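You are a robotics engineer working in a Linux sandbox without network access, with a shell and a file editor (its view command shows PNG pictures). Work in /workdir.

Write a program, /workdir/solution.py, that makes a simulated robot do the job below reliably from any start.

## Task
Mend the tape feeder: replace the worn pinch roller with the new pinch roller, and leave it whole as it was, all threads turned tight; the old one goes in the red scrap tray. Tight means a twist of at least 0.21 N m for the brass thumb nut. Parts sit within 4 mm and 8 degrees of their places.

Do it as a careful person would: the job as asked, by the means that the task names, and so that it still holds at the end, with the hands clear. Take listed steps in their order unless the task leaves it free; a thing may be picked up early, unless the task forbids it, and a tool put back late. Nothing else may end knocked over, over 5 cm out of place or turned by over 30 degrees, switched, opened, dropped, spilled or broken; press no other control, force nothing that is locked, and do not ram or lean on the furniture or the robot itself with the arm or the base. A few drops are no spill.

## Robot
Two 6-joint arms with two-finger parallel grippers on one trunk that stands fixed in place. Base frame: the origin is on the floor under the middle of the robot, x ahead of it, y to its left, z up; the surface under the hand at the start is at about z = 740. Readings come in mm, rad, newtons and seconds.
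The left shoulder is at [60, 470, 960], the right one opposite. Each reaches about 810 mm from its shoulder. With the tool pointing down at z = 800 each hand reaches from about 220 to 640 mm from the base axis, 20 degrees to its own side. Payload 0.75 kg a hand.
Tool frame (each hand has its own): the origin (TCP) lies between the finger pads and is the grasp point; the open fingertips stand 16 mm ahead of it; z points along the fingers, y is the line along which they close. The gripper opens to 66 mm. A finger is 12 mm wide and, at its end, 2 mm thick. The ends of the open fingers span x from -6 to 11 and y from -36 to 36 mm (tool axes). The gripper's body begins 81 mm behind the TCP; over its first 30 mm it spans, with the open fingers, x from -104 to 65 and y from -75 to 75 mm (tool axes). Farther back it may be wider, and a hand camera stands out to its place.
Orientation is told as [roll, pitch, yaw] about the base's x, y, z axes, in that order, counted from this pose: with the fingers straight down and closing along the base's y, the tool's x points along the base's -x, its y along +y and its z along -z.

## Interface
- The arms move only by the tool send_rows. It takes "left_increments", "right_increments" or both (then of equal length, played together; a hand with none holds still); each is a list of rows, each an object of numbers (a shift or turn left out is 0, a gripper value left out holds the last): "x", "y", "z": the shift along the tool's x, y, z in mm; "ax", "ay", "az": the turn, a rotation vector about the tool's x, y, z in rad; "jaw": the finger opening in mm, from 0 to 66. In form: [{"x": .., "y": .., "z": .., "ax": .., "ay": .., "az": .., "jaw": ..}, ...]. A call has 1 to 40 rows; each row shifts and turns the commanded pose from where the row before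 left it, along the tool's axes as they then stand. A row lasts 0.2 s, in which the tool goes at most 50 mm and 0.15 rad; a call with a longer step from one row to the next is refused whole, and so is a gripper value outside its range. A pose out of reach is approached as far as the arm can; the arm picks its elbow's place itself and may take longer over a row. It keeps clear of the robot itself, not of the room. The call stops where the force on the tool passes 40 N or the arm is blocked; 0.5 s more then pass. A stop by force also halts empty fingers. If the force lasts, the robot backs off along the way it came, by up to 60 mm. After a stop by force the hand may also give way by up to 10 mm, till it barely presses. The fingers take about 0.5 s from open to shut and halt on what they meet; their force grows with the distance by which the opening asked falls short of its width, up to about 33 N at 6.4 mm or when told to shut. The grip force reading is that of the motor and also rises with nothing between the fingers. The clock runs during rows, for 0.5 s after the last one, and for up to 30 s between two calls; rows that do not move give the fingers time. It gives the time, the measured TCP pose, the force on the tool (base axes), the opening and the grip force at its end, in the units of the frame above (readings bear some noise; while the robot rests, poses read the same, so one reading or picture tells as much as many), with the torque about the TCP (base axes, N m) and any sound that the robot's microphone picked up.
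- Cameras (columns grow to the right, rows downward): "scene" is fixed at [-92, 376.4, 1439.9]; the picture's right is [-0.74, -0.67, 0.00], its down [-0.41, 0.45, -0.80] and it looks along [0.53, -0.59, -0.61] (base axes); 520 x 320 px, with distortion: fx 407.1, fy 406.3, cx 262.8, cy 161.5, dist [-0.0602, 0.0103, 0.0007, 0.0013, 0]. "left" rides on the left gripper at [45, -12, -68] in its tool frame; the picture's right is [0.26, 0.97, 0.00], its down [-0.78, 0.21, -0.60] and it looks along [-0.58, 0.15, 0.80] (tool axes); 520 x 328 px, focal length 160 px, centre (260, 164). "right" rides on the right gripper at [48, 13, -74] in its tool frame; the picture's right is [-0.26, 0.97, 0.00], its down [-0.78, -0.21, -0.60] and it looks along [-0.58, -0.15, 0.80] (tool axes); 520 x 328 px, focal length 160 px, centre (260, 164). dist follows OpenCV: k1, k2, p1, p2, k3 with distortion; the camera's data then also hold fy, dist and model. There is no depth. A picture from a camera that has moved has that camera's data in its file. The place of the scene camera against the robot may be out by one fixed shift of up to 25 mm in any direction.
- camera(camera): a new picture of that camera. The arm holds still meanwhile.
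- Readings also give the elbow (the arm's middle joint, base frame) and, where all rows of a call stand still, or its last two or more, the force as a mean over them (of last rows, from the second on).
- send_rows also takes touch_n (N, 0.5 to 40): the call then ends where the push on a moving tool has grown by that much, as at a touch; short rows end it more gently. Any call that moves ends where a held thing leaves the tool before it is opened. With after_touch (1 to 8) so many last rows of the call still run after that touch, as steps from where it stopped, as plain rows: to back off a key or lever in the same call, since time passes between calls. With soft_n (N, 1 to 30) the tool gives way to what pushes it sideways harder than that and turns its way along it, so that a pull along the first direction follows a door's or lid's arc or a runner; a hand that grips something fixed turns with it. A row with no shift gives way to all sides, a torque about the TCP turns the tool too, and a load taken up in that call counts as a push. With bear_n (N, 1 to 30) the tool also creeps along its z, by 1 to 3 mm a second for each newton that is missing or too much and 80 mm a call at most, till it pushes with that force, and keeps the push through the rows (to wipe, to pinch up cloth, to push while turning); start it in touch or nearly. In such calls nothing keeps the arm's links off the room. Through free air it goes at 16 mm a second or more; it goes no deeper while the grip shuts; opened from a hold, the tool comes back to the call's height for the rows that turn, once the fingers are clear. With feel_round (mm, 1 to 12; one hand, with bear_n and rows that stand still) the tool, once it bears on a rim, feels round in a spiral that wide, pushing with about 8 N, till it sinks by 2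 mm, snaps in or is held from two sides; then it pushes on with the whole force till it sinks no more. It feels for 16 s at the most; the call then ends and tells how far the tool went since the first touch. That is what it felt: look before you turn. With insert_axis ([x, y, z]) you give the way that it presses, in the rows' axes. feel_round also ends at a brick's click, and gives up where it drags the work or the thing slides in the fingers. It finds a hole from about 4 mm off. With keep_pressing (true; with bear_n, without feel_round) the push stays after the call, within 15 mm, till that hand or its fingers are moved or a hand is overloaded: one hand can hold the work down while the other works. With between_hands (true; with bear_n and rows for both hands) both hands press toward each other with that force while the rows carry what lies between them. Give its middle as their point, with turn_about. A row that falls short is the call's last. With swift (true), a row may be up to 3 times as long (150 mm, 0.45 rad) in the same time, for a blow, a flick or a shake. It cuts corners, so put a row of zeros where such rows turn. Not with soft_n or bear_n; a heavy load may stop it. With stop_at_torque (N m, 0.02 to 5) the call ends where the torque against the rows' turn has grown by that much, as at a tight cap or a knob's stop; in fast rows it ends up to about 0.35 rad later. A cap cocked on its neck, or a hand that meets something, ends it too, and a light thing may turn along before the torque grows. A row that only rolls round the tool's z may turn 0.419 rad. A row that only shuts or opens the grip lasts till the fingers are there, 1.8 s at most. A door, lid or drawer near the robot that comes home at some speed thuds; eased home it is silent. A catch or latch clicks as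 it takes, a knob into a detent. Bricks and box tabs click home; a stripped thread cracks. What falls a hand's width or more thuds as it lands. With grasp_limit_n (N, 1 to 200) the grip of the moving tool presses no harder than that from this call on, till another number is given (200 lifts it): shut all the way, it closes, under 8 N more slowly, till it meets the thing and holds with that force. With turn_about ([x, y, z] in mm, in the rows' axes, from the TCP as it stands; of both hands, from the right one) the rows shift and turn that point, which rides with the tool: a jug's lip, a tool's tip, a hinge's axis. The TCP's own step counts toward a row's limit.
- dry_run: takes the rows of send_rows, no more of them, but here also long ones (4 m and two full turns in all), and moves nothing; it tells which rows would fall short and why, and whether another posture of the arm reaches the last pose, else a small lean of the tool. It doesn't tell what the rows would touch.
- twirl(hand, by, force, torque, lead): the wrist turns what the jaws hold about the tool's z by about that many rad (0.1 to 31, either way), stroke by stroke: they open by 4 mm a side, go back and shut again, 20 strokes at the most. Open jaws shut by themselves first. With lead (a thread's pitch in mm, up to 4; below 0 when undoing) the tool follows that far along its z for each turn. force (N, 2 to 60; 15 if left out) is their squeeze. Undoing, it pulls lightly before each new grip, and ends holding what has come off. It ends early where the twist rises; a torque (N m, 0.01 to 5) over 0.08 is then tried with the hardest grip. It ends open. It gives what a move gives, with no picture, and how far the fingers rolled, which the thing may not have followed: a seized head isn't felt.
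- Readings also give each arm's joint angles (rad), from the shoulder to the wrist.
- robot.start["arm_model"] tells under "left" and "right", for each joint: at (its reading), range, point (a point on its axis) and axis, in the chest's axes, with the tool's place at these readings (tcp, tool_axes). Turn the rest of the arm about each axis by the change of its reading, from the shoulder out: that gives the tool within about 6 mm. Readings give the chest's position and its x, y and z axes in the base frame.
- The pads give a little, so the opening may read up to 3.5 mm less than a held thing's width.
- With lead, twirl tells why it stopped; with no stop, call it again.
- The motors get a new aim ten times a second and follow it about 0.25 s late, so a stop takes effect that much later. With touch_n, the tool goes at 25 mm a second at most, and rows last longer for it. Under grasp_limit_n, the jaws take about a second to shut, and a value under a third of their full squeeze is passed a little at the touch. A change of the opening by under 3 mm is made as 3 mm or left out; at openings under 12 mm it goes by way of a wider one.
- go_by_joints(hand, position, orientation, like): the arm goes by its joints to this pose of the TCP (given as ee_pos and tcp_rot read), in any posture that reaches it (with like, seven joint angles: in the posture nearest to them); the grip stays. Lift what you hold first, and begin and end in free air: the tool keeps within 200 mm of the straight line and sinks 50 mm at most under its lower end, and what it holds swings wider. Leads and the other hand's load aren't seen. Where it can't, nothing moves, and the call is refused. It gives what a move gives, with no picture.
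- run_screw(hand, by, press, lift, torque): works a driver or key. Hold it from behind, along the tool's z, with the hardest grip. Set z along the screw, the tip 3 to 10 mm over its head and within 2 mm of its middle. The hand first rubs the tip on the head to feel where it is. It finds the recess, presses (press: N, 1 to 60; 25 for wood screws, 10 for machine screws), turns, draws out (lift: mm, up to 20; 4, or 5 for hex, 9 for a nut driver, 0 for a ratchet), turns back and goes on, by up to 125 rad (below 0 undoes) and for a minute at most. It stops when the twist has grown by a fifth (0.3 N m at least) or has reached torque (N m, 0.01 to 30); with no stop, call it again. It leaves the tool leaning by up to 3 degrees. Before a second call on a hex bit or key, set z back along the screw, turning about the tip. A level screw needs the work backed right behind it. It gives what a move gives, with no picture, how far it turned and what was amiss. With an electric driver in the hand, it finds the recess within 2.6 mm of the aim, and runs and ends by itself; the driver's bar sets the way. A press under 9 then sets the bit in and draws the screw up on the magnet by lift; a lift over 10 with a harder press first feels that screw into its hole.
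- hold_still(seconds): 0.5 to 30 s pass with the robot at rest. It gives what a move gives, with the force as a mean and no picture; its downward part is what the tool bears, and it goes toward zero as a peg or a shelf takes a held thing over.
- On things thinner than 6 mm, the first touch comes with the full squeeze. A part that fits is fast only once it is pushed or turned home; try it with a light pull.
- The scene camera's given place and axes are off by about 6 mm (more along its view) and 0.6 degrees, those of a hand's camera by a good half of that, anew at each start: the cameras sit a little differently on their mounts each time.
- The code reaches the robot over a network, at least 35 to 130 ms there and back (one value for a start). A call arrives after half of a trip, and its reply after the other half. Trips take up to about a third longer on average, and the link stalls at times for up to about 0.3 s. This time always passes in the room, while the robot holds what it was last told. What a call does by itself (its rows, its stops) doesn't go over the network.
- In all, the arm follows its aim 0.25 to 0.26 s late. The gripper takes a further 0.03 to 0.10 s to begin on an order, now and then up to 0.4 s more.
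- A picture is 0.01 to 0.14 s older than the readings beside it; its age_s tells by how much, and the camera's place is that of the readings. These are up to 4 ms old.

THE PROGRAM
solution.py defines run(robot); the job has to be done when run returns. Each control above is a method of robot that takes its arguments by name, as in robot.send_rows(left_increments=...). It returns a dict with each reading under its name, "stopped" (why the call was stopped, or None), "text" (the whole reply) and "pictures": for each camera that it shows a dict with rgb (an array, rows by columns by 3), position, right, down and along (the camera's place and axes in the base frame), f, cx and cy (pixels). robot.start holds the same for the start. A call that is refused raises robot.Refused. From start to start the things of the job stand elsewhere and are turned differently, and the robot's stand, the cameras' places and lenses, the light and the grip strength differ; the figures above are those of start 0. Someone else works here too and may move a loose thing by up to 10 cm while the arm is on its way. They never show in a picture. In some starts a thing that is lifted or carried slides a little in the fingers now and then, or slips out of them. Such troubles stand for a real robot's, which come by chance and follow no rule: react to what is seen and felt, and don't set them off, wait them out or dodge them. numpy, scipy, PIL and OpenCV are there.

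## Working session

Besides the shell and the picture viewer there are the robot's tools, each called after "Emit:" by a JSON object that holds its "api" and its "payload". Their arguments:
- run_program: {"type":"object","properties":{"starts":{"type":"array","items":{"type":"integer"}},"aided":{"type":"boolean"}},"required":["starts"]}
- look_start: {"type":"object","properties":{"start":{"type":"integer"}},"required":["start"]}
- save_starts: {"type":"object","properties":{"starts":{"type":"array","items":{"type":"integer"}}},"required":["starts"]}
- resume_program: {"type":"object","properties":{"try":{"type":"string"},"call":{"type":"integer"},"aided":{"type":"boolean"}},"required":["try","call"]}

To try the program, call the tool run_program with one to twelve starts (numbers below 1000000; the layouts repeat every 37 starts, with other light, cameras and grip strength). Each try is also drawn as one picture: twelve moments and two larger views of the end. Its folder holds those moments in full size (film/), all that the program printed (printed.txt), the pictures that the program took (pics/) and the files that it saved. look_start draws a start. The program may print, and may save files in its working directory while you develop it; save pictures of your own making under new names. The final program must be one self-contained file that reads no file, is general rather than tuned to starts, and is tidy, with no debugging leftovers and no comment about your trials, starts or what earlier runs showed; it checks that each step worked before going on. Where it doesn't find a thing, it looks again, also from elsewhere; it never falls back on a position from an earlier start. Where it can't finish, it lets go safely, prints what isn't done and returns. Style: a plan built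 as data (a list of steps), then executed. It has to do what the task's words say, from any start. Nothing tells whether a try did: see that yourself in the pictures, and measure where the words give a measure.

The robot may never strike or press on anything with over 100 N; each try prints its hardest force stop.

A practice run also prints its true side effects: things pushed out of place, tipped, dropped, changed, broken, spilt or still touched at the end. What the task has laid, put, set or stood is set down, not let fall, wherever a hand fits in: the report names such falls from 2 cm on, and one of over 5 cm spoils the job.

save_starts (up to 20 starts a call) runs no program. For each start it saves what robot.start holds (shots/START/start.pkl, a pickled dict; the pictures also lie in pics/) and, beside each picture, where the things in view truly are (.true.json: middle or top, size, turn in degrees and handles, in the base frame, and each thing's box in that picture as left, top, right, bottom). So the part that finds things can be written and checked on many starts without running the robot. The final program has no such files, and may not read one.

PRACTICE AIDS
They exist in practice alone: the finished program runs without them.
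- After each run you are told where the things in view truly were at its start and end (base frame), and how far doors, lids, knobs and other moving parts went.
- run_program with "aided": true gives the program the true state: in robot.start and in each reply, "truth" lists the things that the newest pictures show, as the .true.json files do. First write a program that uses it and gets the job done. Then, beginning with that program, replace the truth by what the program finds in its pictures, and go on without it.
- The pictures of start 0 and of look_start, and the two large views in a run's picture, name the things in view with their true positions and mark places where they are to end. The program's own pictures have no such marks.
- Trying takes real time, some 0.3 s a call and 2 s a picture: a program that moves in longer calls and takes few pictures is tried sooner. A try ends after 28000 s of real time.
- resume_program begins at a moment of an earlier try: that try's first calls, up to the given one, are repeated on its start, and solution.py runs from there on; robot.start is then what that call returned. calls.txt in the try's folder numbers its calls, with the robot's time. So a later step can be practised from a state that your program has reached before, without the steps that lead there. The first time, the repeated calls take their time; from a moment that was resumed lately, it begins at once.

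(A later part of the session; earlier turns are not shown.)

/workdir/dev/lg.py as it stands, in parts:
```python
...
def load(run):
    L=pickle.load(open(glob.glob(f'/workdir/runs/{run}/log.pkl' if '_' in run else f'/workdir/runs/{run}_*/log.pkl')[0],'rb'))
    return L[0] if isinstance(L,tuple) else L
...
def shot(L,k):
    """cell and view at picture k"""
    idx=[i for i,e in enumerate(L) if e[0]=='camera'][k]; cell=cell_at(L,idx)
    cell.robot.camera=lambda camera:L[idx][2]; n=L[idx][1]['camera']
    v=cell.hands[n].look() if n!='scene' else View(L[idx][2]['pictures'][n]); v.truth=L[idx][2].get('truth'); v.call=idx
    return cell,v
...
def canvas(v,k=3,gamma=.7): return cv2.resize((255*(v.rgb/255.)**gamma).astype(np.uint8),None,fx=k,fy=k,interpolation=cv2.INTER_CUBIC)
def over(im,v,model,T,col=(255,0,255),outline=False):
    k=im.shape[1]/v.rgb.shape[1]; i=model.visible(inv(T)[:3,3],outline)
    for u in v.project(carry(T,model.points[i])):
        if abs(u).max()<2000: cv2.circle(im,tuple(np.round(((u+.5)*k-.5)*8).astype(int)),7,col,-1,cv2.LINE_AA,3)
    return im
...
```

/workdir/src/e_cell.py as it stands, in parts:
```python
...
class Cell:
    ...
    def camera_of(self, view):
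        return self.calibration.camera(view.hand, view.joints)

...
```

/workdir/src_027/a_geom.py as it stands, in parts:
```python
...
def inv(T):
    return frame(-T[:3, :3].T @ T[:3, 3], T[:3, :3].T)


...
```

Emit:
{"api": "run_program", "payload": {"starts": [33,34,35,36,1034,1016,1074,1008,0,1,2,3], "aided": true}}

```text
start 33: the program ran to its end; ended at 923 s after 689 calls; force stops 0; side effects: none; picture: runs/029_start33/film.png
truly, at the start (base frame, mm): tape feeder frame middle [436.0, -75.0, 794.0], turned -48.0 degrees; drive roller middle [436.0, -75.0, 772.0], turned -48.0 degrees; new pinch roller middle [399.0, 159.0, 758.0], turned 102.0 degrees; pressure bridge middle [436.0, -75.0, 826.0], turned -48.0 degrees; brass thumb nut middle [389.0, -23.0, 843.0], turned -48.0 degrees; brass thumb nut middle [484.0, -127.0, 843.0], turned -48.0 degrees; worn pinch roller middle [436.0, -75.0, 806.0], turned -48.0 degrees; red scrap tray top [565.0, -370.0, 744.0], turned -90.0 degrees; roller rest middle [575.0, 150.0, 755.0], turned -90.0 degrees; red scrap tray middle [565.0, -370.0, 760.0], turned -90.0 degrees
truly, at the end (base frame, mm): tape feeder frame middle [436.0, -75.0, 794.0], turned -48.0 degrees; drive roller middle [437.0, -76.0, 772.0], turned -48.0 degrees; new pinch roller middle [437.0, -75.0, 806.0], turned 132.0 degrees; pressure bridge middle [436.0, -75.0, 826.0], turned -48.0 degrees; brass thumb nut middle [389.0, -24.0, 843.0], turned -36.0 degrees; brass thumb nut middle [484.0, -127.0, 843.0], turned -175.0 degrees; worn pinch roller middle [562.0, -373.0, 762.0], turned -90.0 degrees; red scrap tray top [568.0, -369.0, 744.0], turned -90.0 degrees; square sign block middle [405.0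, -620.0, 755.0], turned -104.0 degrees; aluminium spacer middle [480.0, -620.0, 751.0], turned -85.0 degrees; red scrap tray middle [568.0, -369.0, 760.0], turned -90.0 degrees; size letter block middle [405.0, -700.0, 755.0], turned -10.0 degrees; cotton word block middle [560.0, -615.0, 755.0], turned -84.0 degrees
The feeder is mended.

start 34: the program ran to its end; ended at 903 s after 658 calls; force stops 0; side effects: none; picture: runs/029_start34/film.png
truly, at the start (base frame, mm): tape feeder frame middle [343.0, -226.0, 794.0], turned -126.0 degrees; drive roller middle [343.0, -226.0, 772.0], turned -126.0 degrees; new pinch roller middle [416.0, 164.0, 758.0], turned -158.0 degrees; pressure bridge middle [343.0, -226.0, 826.0], turned -126.0 degrees; brass thumb nut middle [384.0, -169.0, 843.0], turned -126.0 degrees; brass thumb nut middle [301.0, -282.0, 843.0], turned -126.0 degrees; worn pinch roller middle [343.0, -226.0, 806.0], turned -126.0 degrees; red scrap tray top [465.0, -470.0, 744.0], turned -90.0 degrees; roller rest middle [475.0, 50.0, 755.0], turned -90.0 degrees; red scrap tray middle [465.0, -470.0, 760.0], turned -90.0 degrees; square sign block middle [305.0, -720.0, 755.0], turned -104.0 degrees; aluminium spacer middle [380.0, -720.0, 751.0], turned -85.0 degrees
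truly, at the end (base frame, mm): tape feeder frame middle [343.0, -226.0, 794.0], turned -127.0 degrees; drive roller middle [343.0, -226.0, 772.0], turned -127.0 degrees; new pinch roller middle [344.0, -225.0, 806.0], turned 53.0 degrees; pressure bridge middle [344.0, -226.0, 826.0], turned -127.0 degrees; brass thumb nut middle [385.0, -169.0, 843.0], turned -143.0 degrees; brass thumb nut middle [301.0, -282.0, 843.0], turned -171.0 degrees; worn pinch roller middle [460.0, -460.0, 762.0], turned -90.0 degrees; red scrap tray top [465.0, -470.0, 744.0], turned -90.0 degrees; red scrap tray middle [465.0, -470.0, 760.0], turned -90.0 degrees; square sign block middle [305.0, -720.0, 755.0], turned -104.0 degrees; aluminium spacer middle [380.0, -720.0, 751.0], turned -85.0 degrees
The feeder is mended.

start 35: the program ran to its end; ended at 973 s after 677 calls; force stops 0; side effects: none; picture: runs/029_start35/film.png
truly, at the start (base frame, mm): tape feeder frame middle [412.0, -125.0, 794.0], turned -23.0 degrees; drive roller middle [412.0, -125.0, 772.0], turned -23.0 degrees; new pinch roller middle [570.0, 314.0, 758.0], turned 118.0 degrees; pressure bridge middle [412.0, -125.0, 826.0], turned -23.0 degrees; brass thumb nut middle [347.0, -98.0, 843.0], turned -23.0 degrees; brass thumb nut middle [476.0, -153.0, 843.0], turned -23.0 degrees; worn pinch roller middle [412.0, -125.0, 806.0], turned -23.0 degrees; red scrap tray top [515.0, -320.0, 744.0], turned -90.0 degrees; red scrap tray middle [515.0, -320.0, 760.0], turned -90.0 degrees; roller rest middle [525.0, 200.0, 755.0], turned -90.0 degrees; square sign block middle [355.0, -570.0, 755.0], turned -104.0 degrees; aluminium spacer middle [430.0, -570.0, 751.0], turned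 -85.0 degrees; cotton word block middle [510.0, -565.0, 755.0], turned -84.0 degrees; leaflet middle [726.0, 21.0, 873.0], turned -88.0 degrees; size letter block middle [355.0, -650.0, 755.0], turned -10.0 degrees
truly, at the end (base frame, mm): tape feeder frame middle [412.0, -125.0, 794.0], turned -23.0 degrees; drive roller middle [412.0, -125.0, 772.0], turned -23.0 degrees; new pinch roller middle [570.0, 314.0, 758.0], turned 118.0 degrees; pressure bridge middle [370.0, -482.0, 751.0], turned 0.0 degrees; brass thumb nut middle [326.0, -255.0, 746.0], turned -46.0 degrees; brass thumb nut middle [354.0, -361.0, 746.0], turned -57.0 degrees; worn pinch roller middle [536.0, -349.0, 773.0], turned 1.0 degrees; red scrap tray top [518.0, -320.0, 744.0], turned -90.0 degrees; square sign block middle [355.0, -570.0, 755.0], turned -104.0 degrees; aluminium spacer middle [430.0, -570.0, 751.0], turned -85.0 degrees; size letter block middle [355.0, -650.0, 755.0], turned -10.0 degrees; red scrap tray middle [518.0, -320.0, 760.0], turned -90.0 degrees; cotton word block middle [510.0, -565.0, 755.0], turned -84.0 degrees; thumb nut middle [430.0, -650.0, 745.0], turned 0.0 degrees; wash tub block middle [505.0, -650.0, 755.0], turned -82.0 degrees; roller rest middle [525.0, 200.0, 755.0], turned -90.0 degrees
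Trying to put the worn roller in the scrap tray: the worn pinch roller is not where it was.
Trying to put the worn roller in the scrap tray: the worn pinch roller is nowhere to be seen.
Trying to put the worn roller in the scrap tray: the worn pinch roller is nowhere to be seen.
Trying to put the worn roller in the scrap tray: the worn pinch roller is nowhere to be seen.
Trying to put the worn roller in the scrap tray: the worn pinch roller is nowhere to be seen.
Trying to put the worn roller in the scrap tray: the worn pinch roller is nowhere to be seen.
Trying to put the worn roller in the scrap tray: the worn pinch roller is nowhere to be seen.
Trying to put the worn roller in the scrap tray: the worn pinch roller is nowhere to be seen.
Trying to put the worn roller in the scrap tray: the worn pinch roller is nowhere to be seen.
Not done: from put the worn roller in the scrap tray

start 36: the program ran to its end; ended at 904 s after 689 calls; force stops 0; side effects: none; picture: runs/029_start36/film.png
truly, at the start (base frame, mm): tape feeder frame middle [421.0, -74.0, 794.0], turned -18.0 degrees; drive roller middle [421.0, -74.0, 772.0], turned -18.0 degrees; new pinch roller middle [390.0, 238.0, 758.0], turned 110.0 degrees; pressure bridge middle [421.0, -74.0, 826.0], turned -18.0 degrees; brass thumb nut middle [354.0, -53.0, 843.0], turned -18.0 degrees; brass thumb nut middle [488.0, -95.0, 843.0], turned -18.0 degrees; worn pinch roller middle [421.0, -74.0, 806.0], turned -18.0 degrees; red scrap tray top [465.0, -370.0, 744.0], turned -90.0 degrees; roller rest middle [475.0, 150.0, 755.0], turned -90.0 degrees; red scrap tray middle [465.0, -370.0, 760.0], turned -90.0 degrees; leaflet middle [673.0, -4.0, 873.0], turned -100.0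 degrees
truly, at the end (base frame, mm): tape feeder frame middle [421.0, -74.0, 794.0], turned -18.0 degrees; drive roller middle [421.0, -74.0, 772.0], turned -18.0 degrees; new pinch roller middle [422.0, -75.0, 806.0], turned -18.0 degrees; pressure bridge middle [421.0, -74.0, 826.0], turned -17.0 degrees; brass thumb nut middle [354.0, -52.0, 843.0], turned -148.0 degrees; brass thumb nut middle [488.0, -95.0, 843.0], turned -153.0 degrees; worn pinch roller middle [462.0, -360.0, 762.0], turned 90.0 degrees; red scrap tray top [467.0, -369.0, 744.0], turned -90.0 degrees; red scrap tray middle [467.0, -369.0, 760.0], turned -90.0 degrees; square sign block middle [305.0, -620.0, 755.0], turned -104.0 degrees; aluminium spacer middle [380.0, -620.0, 751.0], turned -85.0 degrees; cotton word block middle [460.0, -615.0, 755.0], turned -84.0 degrees; size letter block middle [305.0, -700.0, 755.0], turned -10.0 degrees; thumb nut middle [380.0, -700.0, 745.0], turned 0.0 degrees; wash tub block middle [455.0, -700.0, 755.0], turned -82.0 degrees; roller rest middle [475.0, 150.0, 755.0], turned -90.0 degrees
The feeder is mended.

start 1034: the program ran to its end; ended at 1326 s after 960 calls; force stops 0; side effects: none; picture: runs/029_start1034/film.png
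truly, at the start (base frame, mm): tape feeder frame middle [412.0, -125.0, 794.0], turned -23.0 degrees; drive roller middle [412.0, -125.0, 772.0], turned -23.0 degrees; new pinch roller middle [570.0, 314.0, 758.0], turned 118.0 degrees; pressure bridge middle [412.0, -125.0, 826.0], turned -23.0 degrees; brass thumb nut middle [347.0, -98.0, 843.0], turned -23.0 degrees; brass thumb nut middle [476.0, -153.0, 843.0], turned -23.0 degrees; worn pinch roller middle [412.0, -125.0, 806.0], turned -23.0 degrees; red scrap tray top [515.0, -320.0, 744.0], turned -90.0 degrees; roller rest middle [525.0, 200.0, 755.0], turned -90.0 degrees; red scrap tray middle [515.0, -320.0, 760.0], turned -90.0 degrees; leaflet middle [726.0, 21.0, 873.0], turned -88.0 degrees; square sign block middle [355.0, -570.0, 755.0], turned -104.0 degrees; aluminium spacer middle [430.0, -570.0, 751.0], turned -85.0 degrees
truly, at the end (base frame, mm): tape feeder frame middle [411.0, -125.0, 794.0], turned -23.0 degrees; drive roller middle [411.0, -125.0, 772.0], turned -23.0 degrees; new pinch roller middle [412.0, -125.0, 806.0], turned -23.0 degrees; pressure bridge middle [411.0, -124.0, 826.0], turned -23.0 degrees; brass thumb nut middle [347.0, -98.0, 843.0], turned 73.0 degrees; brass thumb nut middle [476.0, -152.0, 843.0], turned -121.0 degrees; worn pinch roller middle [511.0, -322.0, 762.0], turned 90.0 degrees; red scrap tray top [517.0, -319.0, 744.0], turned -90.0 degrees; square sign block middle [355.0, -570.0, 755.0], turned -104.0 degrees; aluminium spacer middle [430.0, -570.0, 751.0], turned -85.0 degrees; size letter block middle [355.0, -650.0, 755.0], turned -10.0 degrees; red scrap tray middle [517.0, -319.0, 760.0], turned -90.0 degrees; cotton word block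 middle [510.0, -565.0, 755.0], turned -84.0 degrees; thumb nut middle [430.0, -650.0, 745.0], turned 0.0 degrees; wash tub block middle [505.0, -650.0, 755.0], turned -82.0 degrees; roller rest middle [525.0, 200.0, 755.0], turned -90.0 degrees
Trying to take off the first thumb nut: the held thing left the tool.
Trying to take off the first thumb nut: the held thing left the tool.
Trying to put the worn roller in the scrap tray: the scrap tray is not where it was.
Trying to lay the new roller in the feeder: the new pinch roller is not where it was.
Trying to lay the new roller in the feeder: the new pinch roller is nowhere to be seen.
Trying to lay the new roller in the feeder: the held thing left the tool.
The feeder is mended.

start 1016: the program ran to its end; ended at 689 s after 487 calls; force stops 0; side effects: feed bridge is still touched; picture: runs/029_start1016/film.png
truly, at the start (base frame, mm): tape feeder frame middle [335.0, 118.0, 794.0], turned -76.0 degrees; drive roller middle [335.0, 118.0, 772.0], turned -76.0 degrees; new pinch roller middle [487.0, 81.0, 758.0], turned 11.0 degrees; pressure bridge middle [335.0, 118.0, 826.0], turned -76.0 degrees; brass thumb nut middle [318.0, 186.0, 843.0], turned -76.0 degrees; brass thumb nut middle [352.0, 51.0, 843.0], turned -76.0 degrees; worn pinch roller middle [335.0, 118.0, 806.0], turned -76.0 degrees; red scrap tray top [432.0, -106.0, 744.0], turned 147.0 degrees; red scrap tray middle [432.0, -106.0, 760.0], turned 147.0 degrees; roller rest middle [525.0, 300.0, 755.0], turned -90.0 degrees
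truly, at the end (base frame, mm): tape feeder frame middle [335.0, 118.0, 794.0], turned -76.0 degrees; drive roller middle [335.0, 118.0, 772.0], turned -76.0 degrees; new pinch roller middle [336.0, 117.0, 806.0], turned 104.0 degrees; pressure bridge middle [336.0, 117.0, 850.0], turned -76.0 degrees; brass thumb nut middle [467.0, 167.0, 746.0], turned -89.0 degrees; worn pinch roller middle [443.0, -110.0, 762.0], turned -33.0 degrees; red scrap tray top [433.0, -105.0, 744.0], turned 146.0 degrees; roller rest middle [525.0, 300.0, 755.0], turned -90.0 degrees; red scrap tray middle [433.0, -105.0, 760.0], turned 146.0 degrees; square sign block middle [355.0, -470.0, 755.0], turned -104.0 degrees; size letter block middle [355.0, -550.0, 755.0], turned -10.0 degrees; aluminium spacer middle [430.0, -470.0, 751.0], turned -85.0 degrees; thumb nut middle [430.0, -550.0, 745.0], turned 0.0 degrees; cotton word block middle [510.0, -465.0, 755.0], turned -84.0 degrees; wash tub block middle [505.0, -550.0, 755.0], turned -82.0 degrees
Trying to lay the new roller in the feeder: the new pinch roller is not where it was.
Trying to put the pressure bridge back: the pressure bridge does not go into its place.
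Trying to put the pressure bridge back: the pressure bridge cannot be put in its place as it is held.
Trying to put the pressure bridge back: the pressure bridge cannot be put in its place as it is held.
Trying to put the pressure bridge back: the pressure bridge cannot be put in its place as it is held.
Trying to put the pressure bridge back: the pressure bridge cannot be put in its place as it is held.
Trying to put the pressure bridge back: the pressure bridge cannot be put in its place as it is held.
Trying to put the pressure bridge back: the pressure bridge cannot be put in its place as it is held.
Trying to put the pressure bridge back: the pressure bridge cannot be put in its place as it is held.
Trying to put the pressure bridge back: the pressure bridge cannot be put in its place as it is held.
Trying to let go: the pressure bridge cannot be put in its place as it is held.
Trying to let go: the pressure bridge cannot be put in its place as it is held.
Trying to let go: the pressure bridge cannot be put in its place as it is held.
Trying to let go: the pressure bridge cannot be put in its place as it is held.
Trying to let go: the pressure bridge cannot be put in its place as it is held.
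Trying to let go: the pressure bridge cannot be put in its place as it is held.
Trying to let go: the pressure bridge cannot be put in its place as it is held.
Trying to let go: the pressure bridge cannot be put in its place as it is held.
Trying to let go: the pressure bridge cannot be put in its place as it is held.
Not done: from put the pressure bridge back

start 1074: the program ran to its end; ended at 1399 s after 1059 calls; force stops 0; side effects: none; picture: runs/029_start1074/film.png
truly, at the start (base frame, mm): tape feeder frame middle [439.0, -114.0, 794.0], turned -61.0 degrees; drive roller middle [439.0, -114.0, 772.0], turned -61.0 degrees; new pinch roller middle [596.0, 126.0, 758.0], turned -44.0 degrees; pressure bridge middle [439.0, -114.0, 826.0], turned -61.0 degrees; brass thumb nut middle [405.0, -52.0, 843.0], turned -61.0 degrees; brass thumb nut middle [473.0, -175.0, 843.0], turned -61.0 degrees; worn pinch roller middle [439.0, -114.0, 806.0], turned -61.0 degrees; red scrap tray top [465.0, -370.0, 744.0], turned -90.0 degrees; roller rest middle [475.0, 150.0, 755.0], turned -90.0 degrees; red scrap tray middle [465.0, -370.0, 760.0], turned -90.0 degrees; leaflet middle [698.0, -188.0, 873.0], turned -84.0 degrees
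truly, at the end (base frame, mm): tape feeder frame middle [439.0, -113.0, 794.0], turned -61.0 degrees; drive roller middle [439.0, -113.0, 772.0], turned -61.0 degrees; new pinch roller middle [439.0, -114.0, 806.0], turned -61.0 degrees; pressure bridge middle [439.0, -113.0, 826.0], turned -61.0 degrees; brass thumb nut middle [405.0, -52.0, 843.0], turned -34.0 degrees; brass thumb nut middle [473.0, -175.0, 843.0], turned -33.0 degrees; worn pinch roller middle [469.0, -374.0, 762.0], turned -90.0 degrees; red scrap tray top [465.0, -370.0, 744.0], turned -90.0 degrees; red scrap tray middle [465.0, -370.0, 760.0], turned -90.0 degrees; square sign block middle [305.0, -620.0, 755.0], turned -104.0 degrees; aluminium spacer middle [380.0, -620.0, 751.0], turned -85.0 degrees; cotton word block middle [460.0, -615.0, 755.0], turned -84.0 degrees; size letter block middle [305.0, -700.0, 755.0], turned -10.0 degrees; thumb nut middle [380.0, -700.0, 745.0], turned 0.0 degrees; wash tub block middle [455.0, -700.0, 755.0], turned -82.0 degrees
The feeder is mended.

start 1008: the program ran to its end; ended at 1276 s after 1024 calls; force stops 0; side effects: none; picture: runs/029_start1008/film.png
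truly, at the start (base frame, mm): tape feeder frame middle [411.0, -35.0, 794.0], turned -73.0 degrees; drive roller middle [411.0, -35.0, 772.0], turned -73.0 degrees; new pinch roller middle [333.0, 152.0, 758.0], turned -108.0 degrees; pressure bridge middle [411.0, -35.0, 826.0], turned -73.0 degrees; brass thumb nut middle [390.0, 32.0, 843.0], turned -73.0 degrees; brass thumb nut middle [432.0, -102.0, 843.0], turned -73.0 degrees; worn pinch roller middle [411.0, -35.0, 806.0], turned -73.0 degrees; red scrap tray top [465.0, -270.0, 744.0], turned -90.0 degrees; roller rest middle [475.0, 250.0, 755.0], turned -90.0 degrees; red scrap tray middle [465.0, -270.0, 760.0], turned -90.0 degrees; leaflet middle [670.0, -100.0, 873.0], turned -88.0 degrees
truly, at the end (base frame, mm): tape feeder frame middle [411.0, -35.0, 794.0], turned -73.0 degrees; drive roller middle [411.0, -35.0, 772.0], turned -73.0 degrees; new pinch roller middle [411.0, -35.0, 806.0], turned -73.0 degrees; pressure bridge middle [412.0, -34.0, 826.0], turned -73.0 degrees; brass thumb nut middle [391.0, 32.0, 843.0], turned 142.0 degrees; brass thumb nut middle [432.0, -102.0, 843.0], turned -40.0 degrees; worn pinch roller middle [461.0, -274.0, 762.0], turned -90.0 degrees; red scrap tray top [466.0, -270.0, 744.0], turned -90.0 degrees; square sign block middle [305.0, -520.0, 755.0], turned -104.0 degrees; aluminium spacer middle [380.0, -520.0, 751.0], turned -85.0 degrees; size letter block middle [305.0, -600.0, 755.0], turned -10.0 degrees; cotton word block middle [460.0, -515.0, 755.0], turned -84.0 degrees; thumb nut middle [380.0, -600.0, 745.0], turned 0.0 degrees; red scrap tray middle [466.0, -270.0, 760.0], turned -90.0 degrees; wash tub block middle [455.0, -600.0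, 755.0], turned -82.0 degrees; roller rest middle [475.0, 250.0, 755.0], turned -90.0 degrees
The feeder is mended.

start 0: the program ran to its end; ended at 888 s after 653 calls; force stops 0; side effects: none; picture: runs/029_start0/film.png
truly, at the start (base frame, mm): tape feeder frame middle [369.0, -23.0, 794.0], turned -175.0 degrees; drive roller middle [369.0, -23.0, 772.0], turned -175.0 degrees; new pinch roller middle [561.0, 120.0, 758.0], turned 80.0 degrees; pressure bridge middle [369.0, -23.0, 826.0], turned -175.0 degrees; brass thumb nut middle [438.0, -16.0, 843.0], turned -175.0 degrees; brass thumb nut middle [299.0, -30.0, 843.0], turned -175.0 degrees; worn pinch roller middle [369.0, -23.0, 806.0], turned -175.0 degrees; red scrap tray top [378.0, -266.0, 744.0], turned -1.0 degrees; roller rest middle [475.0, 150.0, 755.0], turned -90.0 degrees; red scrap tray middle [378.0, -266.0, 760.0], turned -1.0 degrees; leaflet middle [620.0, -196.0, 873.0], turned -92.0 degrees
truly, at the end (base frame, mm): tape feeder frame middle [369.0, -23.0, 794.0], turned -175.0 degrees; drive roller middle [369.0, -23.0, 772.0], turned -175.0 degrees; new pinch roller middle [368.0, -24.0, 806.0], turned 5.0 degrees; pressure bridge middle [369.0, -23.0, 826.0], turned -175.0 degrees; brass thumb nut middle [438.0, -17.0, 843.0], turned 108.0 degrees; brass thumb nut middle [299.0, -30.0, 843.0], turned 102.0 degrees; worn pinch roller middle [372.0, -261.0, 762.0], turned 179.0 degrees; red scrap tray top [379.0, -265.0, 744.0], turned -1.0 degrees; red scrap tray middle [379.0, -265.0, 760.0], turned -1.0 degrees; square sign block middle [305.0, -620.0, 755.0], turned -104.0 degrees; aluminium spacer middle [380.0, -620.0, 751.0], turned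 -85.0 degrees; cotton word block middle [460.0, -615.0, 755.0], turned -84.0 degrees; size letter block middle [305.0, -700.0, 755.0], turned -10.0 degrees; thumb nut middle [380.0, -700.0, 745.0], turned 0.0 degrees; leaflet middle [620.0, -196.0, 873.0], turned -92.0 degrees; wash tub block middle [455.0, -700.0, 755.0], turned -82.0 degrees
The feeder is mended.

start 1: the program ran to its end; ended at 969 s after 672 calls; force stops 0; side effects: none; picture: runs/029_start1/film.png
truly, at the start (base frame, mm): tape feeder frame middle [439.0, -114.0, 794.0], turned -61.0 degrees; drive roller middle [439.0, -114.0, 772.0], turned -61.0 degrees; new pinch roller middle [596.0, 126.0, 758.0], turned -44.0 degrees; pressure bridge middle [439.0, -114.0, 826.0], turned -61.0 degrees; brass thumb nut middle [405.0, -52.0, 843.0], turned -61.0 degrees; brass thumb nut middle [473.0, -175.0, 843.0], turned -61.0 degrees; worn pinch roller middle [439.0, -114.0, 806.0], turned -61.0 degrees; red scrap tray top [465.0, -370.0, 744.0], turned -90.0 degrees; roller rest middle [475.0, 150.0, 755.0], turned -90.0 degrees; red scrap tray middle [465.0, -370.0, 760.0], turned -90.0 degrees; leaflet middle [698.0, -188.0, 873.0], turned -84.0 degrees; cotton word block middle [460.0, -615.0, 755.0], turned -84.0 degrees; aluminium spacer middle [380.0, -620.0, 751.0], turned -85.0 degrees; square sign block middle [305.0, -620.0, 755.0], turned -104.0 degrees
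truly, at the end (base frame, mm): tape feeder frame middle [439.0, -114.0, 794.0], turned -61.0 degrees; drive roller middle [439.0, -114.0, 772.0], turned -61.0 degrees; new pinch roller middle [439.0, -114.0, 806.0], turned -61.0 degrees; pressure bridge middle [439.0, -113.0, 826.0], turned -61.0 degrees; brass thumb nut middle [405.0, -52.0, 843.0], turned -125.0 degrees; brass thumb nut middle [473.0, -175.0, 843.0], turned -5.0 degrees; worn pinch roller middle [461.0, -388.0, 762.0], turned -90.0 degrees; red scrap tray top [466.0, -370.0, 744.0], turned -90.0 degrees; red scrap tray middle [466.0, -370.0, 760.0], turned -90.0 degrees; square sign block middle [305.0, -620.0, 755.0], turned -104.0 degrees; aluminium spacer middle [380.0, -620.0, 751.0], turned -85.0 degrees; cotton word block middle [460.0, -615.0, 755.0], turned -84.0 degrees; size letter block middle [305.0, -700.0, 755.0], turned -10.0 degrees; thumb nut middle [380.0, -700.0, 745.0], turned 0.0 degrees; wash tub block middle [455.0, -700.0, 755.0], turned -82.0 degrees
The feeder is mended.

start 2: the program ran to its end; ended at 993 s after 701 calls; force stops 0; side effects: none; picture: runs/029_start2/film.png
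truly, at the start (base frame, mm): tape feeder frame middle [382.0, 37.0, 794.0], turned -89.0 degrees; drive roller middle [382.0, 37.0, 772.0], turned -89.0 degrees; new pinch roller middle [369.0, 289.0, 758.0], turned -143.0 degrees; pressure bridge middle [382.0, 37.0, 826.0], turned -89.0 degrees; brass thumb nut middle [382.0, 107.0, 843.0], turned -89.0 degrees; brass thumb nut middle [383.0, -33.0, 843.0], turned -89.0 degrees; worn pinch roller middle [382.0, 37.0, 806.0], turned -89.0 degrees; red scrap tray top [515.0, -220.0, 744.0], turned -90.0 degrees; red scrap tray middle [515.0, -220.0, 760.0], turned -90.0 degrees; roller rest middle [525.0, 300.0, 755.0], turned -90.0 degrees; leaflet middle [749.0, -52.0, 873.0], turned -85.0 degrees
truly, at the end (base frame, mm): tape feeder frame middle [382.0, 37.0, 794.0], turned -90.0 degrees; drive roller middle [382.0, 37.0, 772.0], turned -90.0 degrees; new pinch roller middle [383.0, 36.0, 806.0], turned 90.0 degrees; pressure bridge middle [383.0, 37.0, 826.0], turned -90.0 degrees; brass thumb nut middle [382.0, 107.0, 843.0], turned 163.0 degrees; brass thumb nut middle [383.0, -33.0, 843.0], turned -87.0 degrees; worn pinch roller middle [509.0, -214.0, 762.0], turned 90.0 degrees; red scrap tray top [515.0, -220.0, 744.0], turned -90.0 degrees; square sign block middle [355.0, -470.0, 755.0], turned -104.0 degrees; size letter block middle [355.0, -550.0, 755.0], turned -10.0 degrees; aluminium spacer middle [430.0, -470.0, 751.0], turned -85.0 degrees; thumb nut middle [430.0, -550.0, 745.0], turned 0.0 degrees; cotton word block middle [510.0, -465.0, 755.0], turned -84.0 degrees; wash tub block middle [505.0, -550.0, 755.0], turned -82.0 degrees; roller rest middle [525.0, 300.0, 755.0], turned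 -90.0 degrees; red scrap tray middle [515.0, -220.0, 760.0], turned -90.0 degrees
The feeder is mended.

start 3: the program ran to its end; ended at 886 s after 633 calls; force stops 0; side effects: none; picture: runs/029_start3/film.png
truly, at the start (base frame, mm): tape feeder frame middle [402.0, -46.0, 794.0], turned -93.0 degrees; drive roller middle [402.0, -46.0, 772.0], turned -93.0 degrees; new pinch roller middle [330.0, 147.0, 758.0], turned 177.0 degrees; pressure bridge middle [402.0, -46.0, 826.0], turned -93.0 degrees; brass thumb nut middle [405.0, 24.0, 843.0], turned -93.0 degrees; brass thumb nut middle [399.0, -116.0, 843.0], turned -93.0 degrees; worn pinch roller middle [402.0, -46.0, 806.0], turned -93.0 degrees; red scrap tray top [465.0, -320.0, 744.0], turned -90.0 degrees; roller rest middle [475.0, 200.0, 755.0], turned -90.0 degrees; red scrap tray middle [465.0, -320.0, 760.0], turned -90.0 degrees; leaflet middle [692.0, -82.0, 873.0], turned -93.0 degrees
truly, at the end (base frame, mm): tape feeder frame middle [402.0, -45.0, 794.0], turned -93.0 degrees; drive roller middle [402.0, -45.0, 772.0], turned -93.0 degrees; new pinch roller middle [403.0, -44.0, 806.0], turned -93.0 degrees; pressure bridge middle [402.0, -46.0, 826.0], turned -93.0 degrees; brass thumb nut middle [406.0, 25.0, 843.0], turned 176.0 degrees; brass thumb nut middle [399.0, -115.0, 843.0], turned -84.0 degrees; worn pinch roller middle [461.0, -324.0, 762.0], turned -90.0 degrees; red scrap tray top [466.0, -319.0, 744.0], turned -90.0 degrees; square sign block middle [305.0, -570.0, 755.0], turned -104.0 degrees; aluminium spacer middle [380.0, -570.0, 751.0], turned -85.0 degrees; red scrap tray middle [466.0, -319.0, 760.0], turned -90.0 degrees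; cotton word block middle [460.0, -565.0, 755.0], turned -84.0 degrees; size letter block middle [305.0, -650.0, 755.0], turned -10.0 degrees; thumb nut middle [380.0, -650.0, 745.0], turned 0.0 degrees; wash tub block middle [455.0, -650.0, 755.0], turned -82.0 degrees; roller rest middle [475.0, 200.0, 755.0], turned -90.0 degrees
The feeder is mended.
```

```bash
cd /workdir/dev; python3 sum.py 029 | cut -c1-220 | awk '!seen[substr($0,8)]++' | head -50; n=$(grep -n "Trying" ../runs/029_start35/out.txt | head -1 | cut -d: -f1); sed -n "$((n-32)),$((n+1))p" ../runs/029_start35/out.txt | cut -c1-330
```

```text
029_start0 OK tight 0.43/0.00 0.44/0.06 nudges mean 1.7 max 7 take z -2.0..1.8 back z -1.3..9.0 xy 2.2
029_start1 OK tight 0.42/0.00 0.44/0.00 nudges mean 1.5 max 6 take z -2.4..3.3 back z -1.8..9.4 xy 2.7
029_start2 OK tight 0.44/0.00 0.41/0.00 nudges mean 1.7 max 7 take z -2.2..1.2 back z -1.0..8.6 xy 1.4
029_start3 OK tight 0.43/0.00 0.41/0.00 nudges mean 1.4 max 7 take z -1.6..0.8 back z -2.7..9.5 xy 2.0
029_start33 OK tight 0.41/0.00 0.40/0.00 nudges mean 1.8 max 8 take z -2.8..1.8 back z -1.2..8.8 xy 1.5
    moved tray[5:298-299] 3mm 0°
029_start34 OK tight 0.40/0.00 0.41/0.00 nudges mean 1.4 max 5 take z -2.0..0.8 back z -1.6..7.6 xy 2.1
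029_start35 FAIL tight  nudges mean 1.3 max 3 take z -1.7..0.5 back z -1.1..7.8 xy 1.7
    moved tray[5:275-276] 3mm 0°
    407 to put the worn roller in the scrap tray: the worn pinch roller is not where it was.
    481 to put the worn roller in the scrap tray: the worn pinch roller is nowhere to be seen.
    1005 to put the worn roller in the scrap tray: the worn pinch roller is nowhere to be seen.
029_start36 OK tight 0.45/0.00 0.43/0.00 nudges mean 1.6 max 7 take z -2.9..1.1 back z -0.1..8.2 xy 1.6
029_start1008 OK tight 0.43/0.00 0.44/0.00 nudges mean 1.5 max 6 take z -2.1..1.6 back z -1.1..10.4 xy 2.4
029_start1016 FAIL tight  nudges mean 2.0 max 8 take z -1.8..1.1 back z -1.5..7.8 xy 1.6
    428 to lay the new roller in the feeder: the new pinch roller is not where it was.
    695 to put the pressure bridge back: the pressure bridge does not go into its place.
    697 to put the pressure bridge back: the pressure bridge cannot be put in its place as it is held.
    713 to let go: the pressure bridge cannot be put in its place as it is held.
029_start1034 OK tight 0.44/0.00 0.43/0.00 nudges mean 1.5 max 5 take z -3.2..1.8 back z -1.7..8.4 xy 2.2
    moved leaflet[5:415-416] 861mm -2° | leaflet[5:475-476] 861mm 2°
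    218 to take off the first thumb nut: the held thing left the tool.
    715 to put the worn roller in the scrap tray: the scrap tray is not where it was.
    865 to lay the new roller in the feeder: the new pinch roller is nowhere to be seen.
    936 to lay the new roller in the feeder: the held thing left the tool.
029_start1074 OK tight 0.43/0.00 0.44/0.00 nudges mean 1.5 max 6 take z -1.7..1.7 back z -0.8..11.9 xy 2.5
  travel r t 392.3 inF [  3.3   0.1 134.2] miss [ 0.3 -0.1  0.2] [-0.1  0.1 -0.1] lag [ 2 -7  4  2 -7  3] q6 1.20 F [1.7, 1.4, 3.3] [-0.11, 0.11, 0.04] jaw 53.3 0.1
  [pic 50 call 253 right]
     truth [412.0, -125.0, 794.0] -23.0 [('new pinch', [-26.1, 465.8, 18.0], 118.0, 0), ('pressure ', [100.8, -345.0, 11.0], 0.0, 0), ('brass thu', [-28.4, -153.3, 6.0], -46.0, 0), ('brass thu', [38.8, -239.9, 6.0], -57.0, 0), ('worn pinc', [0.0, -0.0, 66.0], -23.0, 0)]
     fit 14 share 0.62 [-0.1  0.2 -0.2] [-0.1 -0.1  0.2]
  [pic 51 call 255 right]
     truth [412.0, -125.0, 794.0] -23.0 [('new pinch', [-26.1, 465.8, 18.0], 118.0, 0), ('pressure ', [100.8, -345.0, 11.0], 0.0, 0), ('brass thu', [-28.4, -153.3, 6.0], -46.0, 0), ('brass thu', [38.8, -239.9, 6.0], -57.0, 0), ('worn pinc', [0.0, -0.0, 66.0], -23.0, 0)]
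     fit 14 share 0.68 [0.5 0.  0. ] [ 0.1 -0.1 -0. ]
  CLOSE_IN True cost 0.03
  settle r t 394.4 inF [ 3.   0.1 80.5] miss [0.  0.1 1.5] [-0.2  0.1  0. ] lag [ 1 -8  5  3 -9 -3] q6 1.20 F [1.0, -0.4, 2.5] [-0.12, 0.15, -0.02] jaw 53.3 0.2
      nudge r t 395.2 inF [ 3.   0.1 74.2] miss [0.  0.1 0.2] [-0.   0.1  0. ] lag [-1 -6  2 -1 -5  2] q6 1.20 F [1.5, 1.6, 2.8] [-0.06, 0.15, -0.09] jaw 53.3 0.0
  settle r t 395.2 inF [ 3.   0.1 74.2] miss [0.  0.1 0.2] [-0.   0.1  0. ] lag [-1 -6  2 -1 -5  2] q6 1.20 F [1.5, 1.6, 2.8] [-0.06, 0.15, -0.09] jaw 53.3 0.0
  lift True r t 406.5 inF [  2.7  -1.4 108. ] miss [0. 0. 0.] [0. 0. 0.] lag [ -1 -50 -14  -2   7   1] q6 1.19 F [-0.6, -0.1, -6.9] [0.19, -0.16, -0.03] jaw 35.5 32.7
  [pic 52 call 269 right]
     truth [412.0, -125.0, 794.0] -23.0 [('new pinch', [-26.1, 465.8, 18.0], 118.0, 0), ('pressure ', [100.8, -345.0, 11.0], 0.0, 0), ('brass thu', [-28.4, -153.3, 6.0], -46.0, 0), ('brass thu', [38.8, -239.9, 6.0], -57.0, 0), ('worn pinc', [-0.1, -2.2, 100.0], -23.0, 0)]
     fit 2 share 0.70 [-0.4 -0.1  0.2] [ 0.1 -1.2  0. ]
     fit 2 share 0.68 [-0.5  0.1  0.4] [ 0.  -1.  -0.2]
     grip True [ 3.6 -0.1  7.9] z axis [ 0.02 -0.   -1.  ]
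  travel r t 412.8 inF [ 204.1 -154.3  153.4] miss [-3.  -0.3 -4.4] [-0.   0.8 -0. ] lag [-1 -9 -9 -2 -4 -2] q6 0.26 F [-6.6, -1.9, -1.3] [-0.09, -0.03, -0.01] jaw 35.5 32.9
  [pic 53 call 273 right]
     truth [412.0, -125.0, 794.0] -23.0 [('new pinch', [-26.1, 465.8, 18.0], 118.0, 0), ('pressure ', [100.8, -345.0, 11.0], 0.0, 0), ('brass thu', [-28.4, -153.3, 6.0], -46.0, 0), ('brass thu', [38.8, -239.9, 6.0], -57.0, 0), ('worn pinc', [201.1, -159.1, 144.0], 0.0, 2)]
     fit 9 share 0.32 [-2.9 -0.5 -0.3] [-0.3 -0.1  0.2]
  [pic 54 call 275 right]
     truth [412.0, -125.0, 794.0] -23.0 [('new pinch', [-26.1, 465.8, 18.0], 118.0, 0), ('pressure ', [100.8, -345.0, 11.0], 0.0, 0), ('brass thu', [-28.4, -153.3, 6.0], -46.0, 0), ('brass thu', [38.8, -239.9, 6.0], -57.0, 0), ('worn pinc', [200.2, -159.4, 63.0], 0.0, 2)]
     fit 2 share 0.71 [-0.1  0.1  0.2] [-0.   0.4 -0.1]
     grip True [3.7 0.1 7.8] z axis [ 0.01 -0.   -1.  ]
      step r t 418.2 inF [ 205.3 -153.6   42.6] miss [1.2 0.5 1.6] [ 0.  -0.3  0.1] lag [-2 -4 -6  3  3 -3] q6 0.26 F [0.6, 0.7, 4.3] [-0.09, -0.07, -0.04] jaw 35.5 32.8
      step r t 419.4 inF [ 205.5 -153.9   42.3] miss [1.3 0.1 3.3] [ 0.1 -0.4  0.1] lag [-1  1  1  2 -3 -1] q6 0.26 F [-3.1, -0.7, 10.7] [0.06, -0.04, -0.02] jaw 35.5 32.8
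      step r t 420.1 inF [ 205.5 -153.9   42.4] miss [1.3 0.1 5.4] [ 0.1 -0.4  0.1] lag [ 2  5  1  2 -8 -1] q6 0.26 F [-2.3, -1.4, 11.4] [0.02, 0.17, -0.04] jaw 35.5 33.4
  lower r t 420.1 inF [ 205.5 -153.9   42.4] miss [ 1.3  0.1 21.1] [ 0.1 -0.4  0.1] lag [ 2  5  1  2 -8 -1] q6 0.26 F [-2.3, -1.4, 11.4] [0.02, 0.17, -0.04] jaw 35.5 33.4
  [pic 55 call 282 right]
     truth [412.0, -125.0, 794.0] -23.0 [('new pinch', [-26.1, 465.8, 18.0], 118.0, 0), ('pressure ', [100.8, -345.0, 11.0], 0.0, 0), ('brass thu', [-28.4, -153.3, 6.0], -46.0, 0), ('brass thu', [38.8, -239.9, 6.0], -57.0, 0), ('worn pinc', [201.7, -157.7, 33.0], 1.0, 20)]
     fit 2 share 0.29 [16.3 -0.5 -2.1] [-0.   0.4 -2. ]
Trying to put the worn roller in the scrap tray: the worn pinch roller is not where it was.
==== MARK 5 recover 282 call 282 t 423.1
```

```bash
cd /workdir/dev; grep -n -E "search red|MAP" ../runs/029_start35/out.txt | sed -E "s/.*'tray'/tray/" | cut -c1-100 | head -12; echo; grep -n -E "search red|MAP|fit 9 " ../runs/029_start1034/out.txt | sed -E "s/.*'tray'/tray/" | cut -c1-120 | head -24; grep -h "search red" ../runs/029_*/out.txt | sed -E "s/.*\('([0-9.]+)'.*/\1/" | tr '\n' ' '; python3 - <<'E'
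from lg import *
L=load('029_start35'); ims=[]
for p in (1,5,6,7,53,55):
    c,v=shot(L,p); im=canvas(v,1,1); c2=shot(L,53)[0]
    c.calibration.x=c2.calibration.x
    over(im,v,c2.tray.model,inv(c.camera_of(v))@c2.tray.pose,(0,255,255),True); ims.append(im)
cv2.imwrite('/workdir/v/a.png',np.vstack([np.hstack(ims[:3]),np.hstack(ims[3:])])[...,::-1])
E
```

```text
108:     search red [('0.70', (536, -348, 740, 0))]
tray: (536, -348, 740, 0), 'rest': (528, 200, 740, 90), 'leaflet': (732, 20, 740, -90), 'frame': (41
443:     search red [('0.64', (512, -320, 740, 90))]
tray: (512, -320, 740, 90), 'rest': (524, 200, 740, 90), 'leaflet': (732, 20, 740, -90), 'frame': (4
518:     search red [('0.66', (512, -316, 740, 90))]
tray: (512, -316, 740, 90), 'rest': (524, 200, 740, 90), 'leaflet': (732, 20, 740, -90), 'frame': (4
592:     search red [('0.68', (512, -320, 740, 90))]
tray: (512, -320, 740, 90), 'rest': (524, 200, 740, 90), 'leaflet': (732, 20, 740, -90), 'frame': (4
667:     search red [('0.69', (512, -316, 740, 90))]
tray: (512, -316, 740, 90), 'rest': (524, 200, 740, 90), 'leaflet': (732, 20, 740, -90), 'frame': (4
742:     search red [('0.66', (512, -320, 740, 90))]
tray: (512, -320, 740, 90), 'rest': (524, 200, 740, 90), 'leaflet': (732, 20, 740, -90), 'frame': (4

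108:     search red [('0.72', (536, -348, 740, 0))]
tray: (536, -348, 740, 0), 'rest': (528, 204, 740, 90), 'leaflet': (732, 20, 740, -90), 'frame': (413, -124, 740, -24)}
424:     search red [('0.71', (536, -348, 740, 0))]
tray: (536, -348, 740, 0), 'rest': (528, 200, 740, 90), 'leaflet': (732, 20, 740, -90), 'frame': (413, -124, 740, -24)}
478:     search red [('0.73', (536, -348, 740, 0))]
tray: (536, -348, 740, 0), 'rest': (524, 200, 740, 90), 'leaflet': (732, 20, 740, -90), 'frame': (413, -124, 740, -24)}
714:     fit 9 share 0.28 [-1.  -1.3 -0.5] [-0.  -0.1 -0.5]
767:     search red [('0.71', (512, -324, 740, 90))]
tray: (512, -324, 740, 90), 'rest': (524, 200, 740, 90), 'leaflet': (732, 20, 740, -90), 'frame': (412, -125, 740, -23)}
797:     fit 9 share 0.78 [1.  1.6 2.1] [-0.1  0.5 -0.3]
858:     search red [('0.61', (512, -320, 740, 90))]
tray: (512, -320, 740, 90), 'rest': (528, 200, 740, 90), 'leaflet': (732, 20, 740, -90), 'frame': (412, -125, 740, -23)}
901:     search red [('0.64', (516, -316, 740, 90))]
tray: (516, -316, 740, 90), 'rest': (528, 200, 740, 90), 'leaflet': (732, 20, 740, -90), 'frame': (412, -125, 740, -23)}
972:     search red [('0.61', (512, -316, 740, 90))]
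tray: (512, -316, 740, 90), 'rest': (528, 200, 740, 90), 'leaflet': (732, 20, 740, -90), 'frame': (412, -125, 740, -23)}
0.84 0.69 0.71 0.77 0.64 0.72 0.71 0.73 0.71 0.61 0.64 0.61 0.67 0.74 0.75 0.67 0.70 0.70 0.64 0.66 0.68 0.69 0.66 0.62 0.64 0.68 0.73 
```

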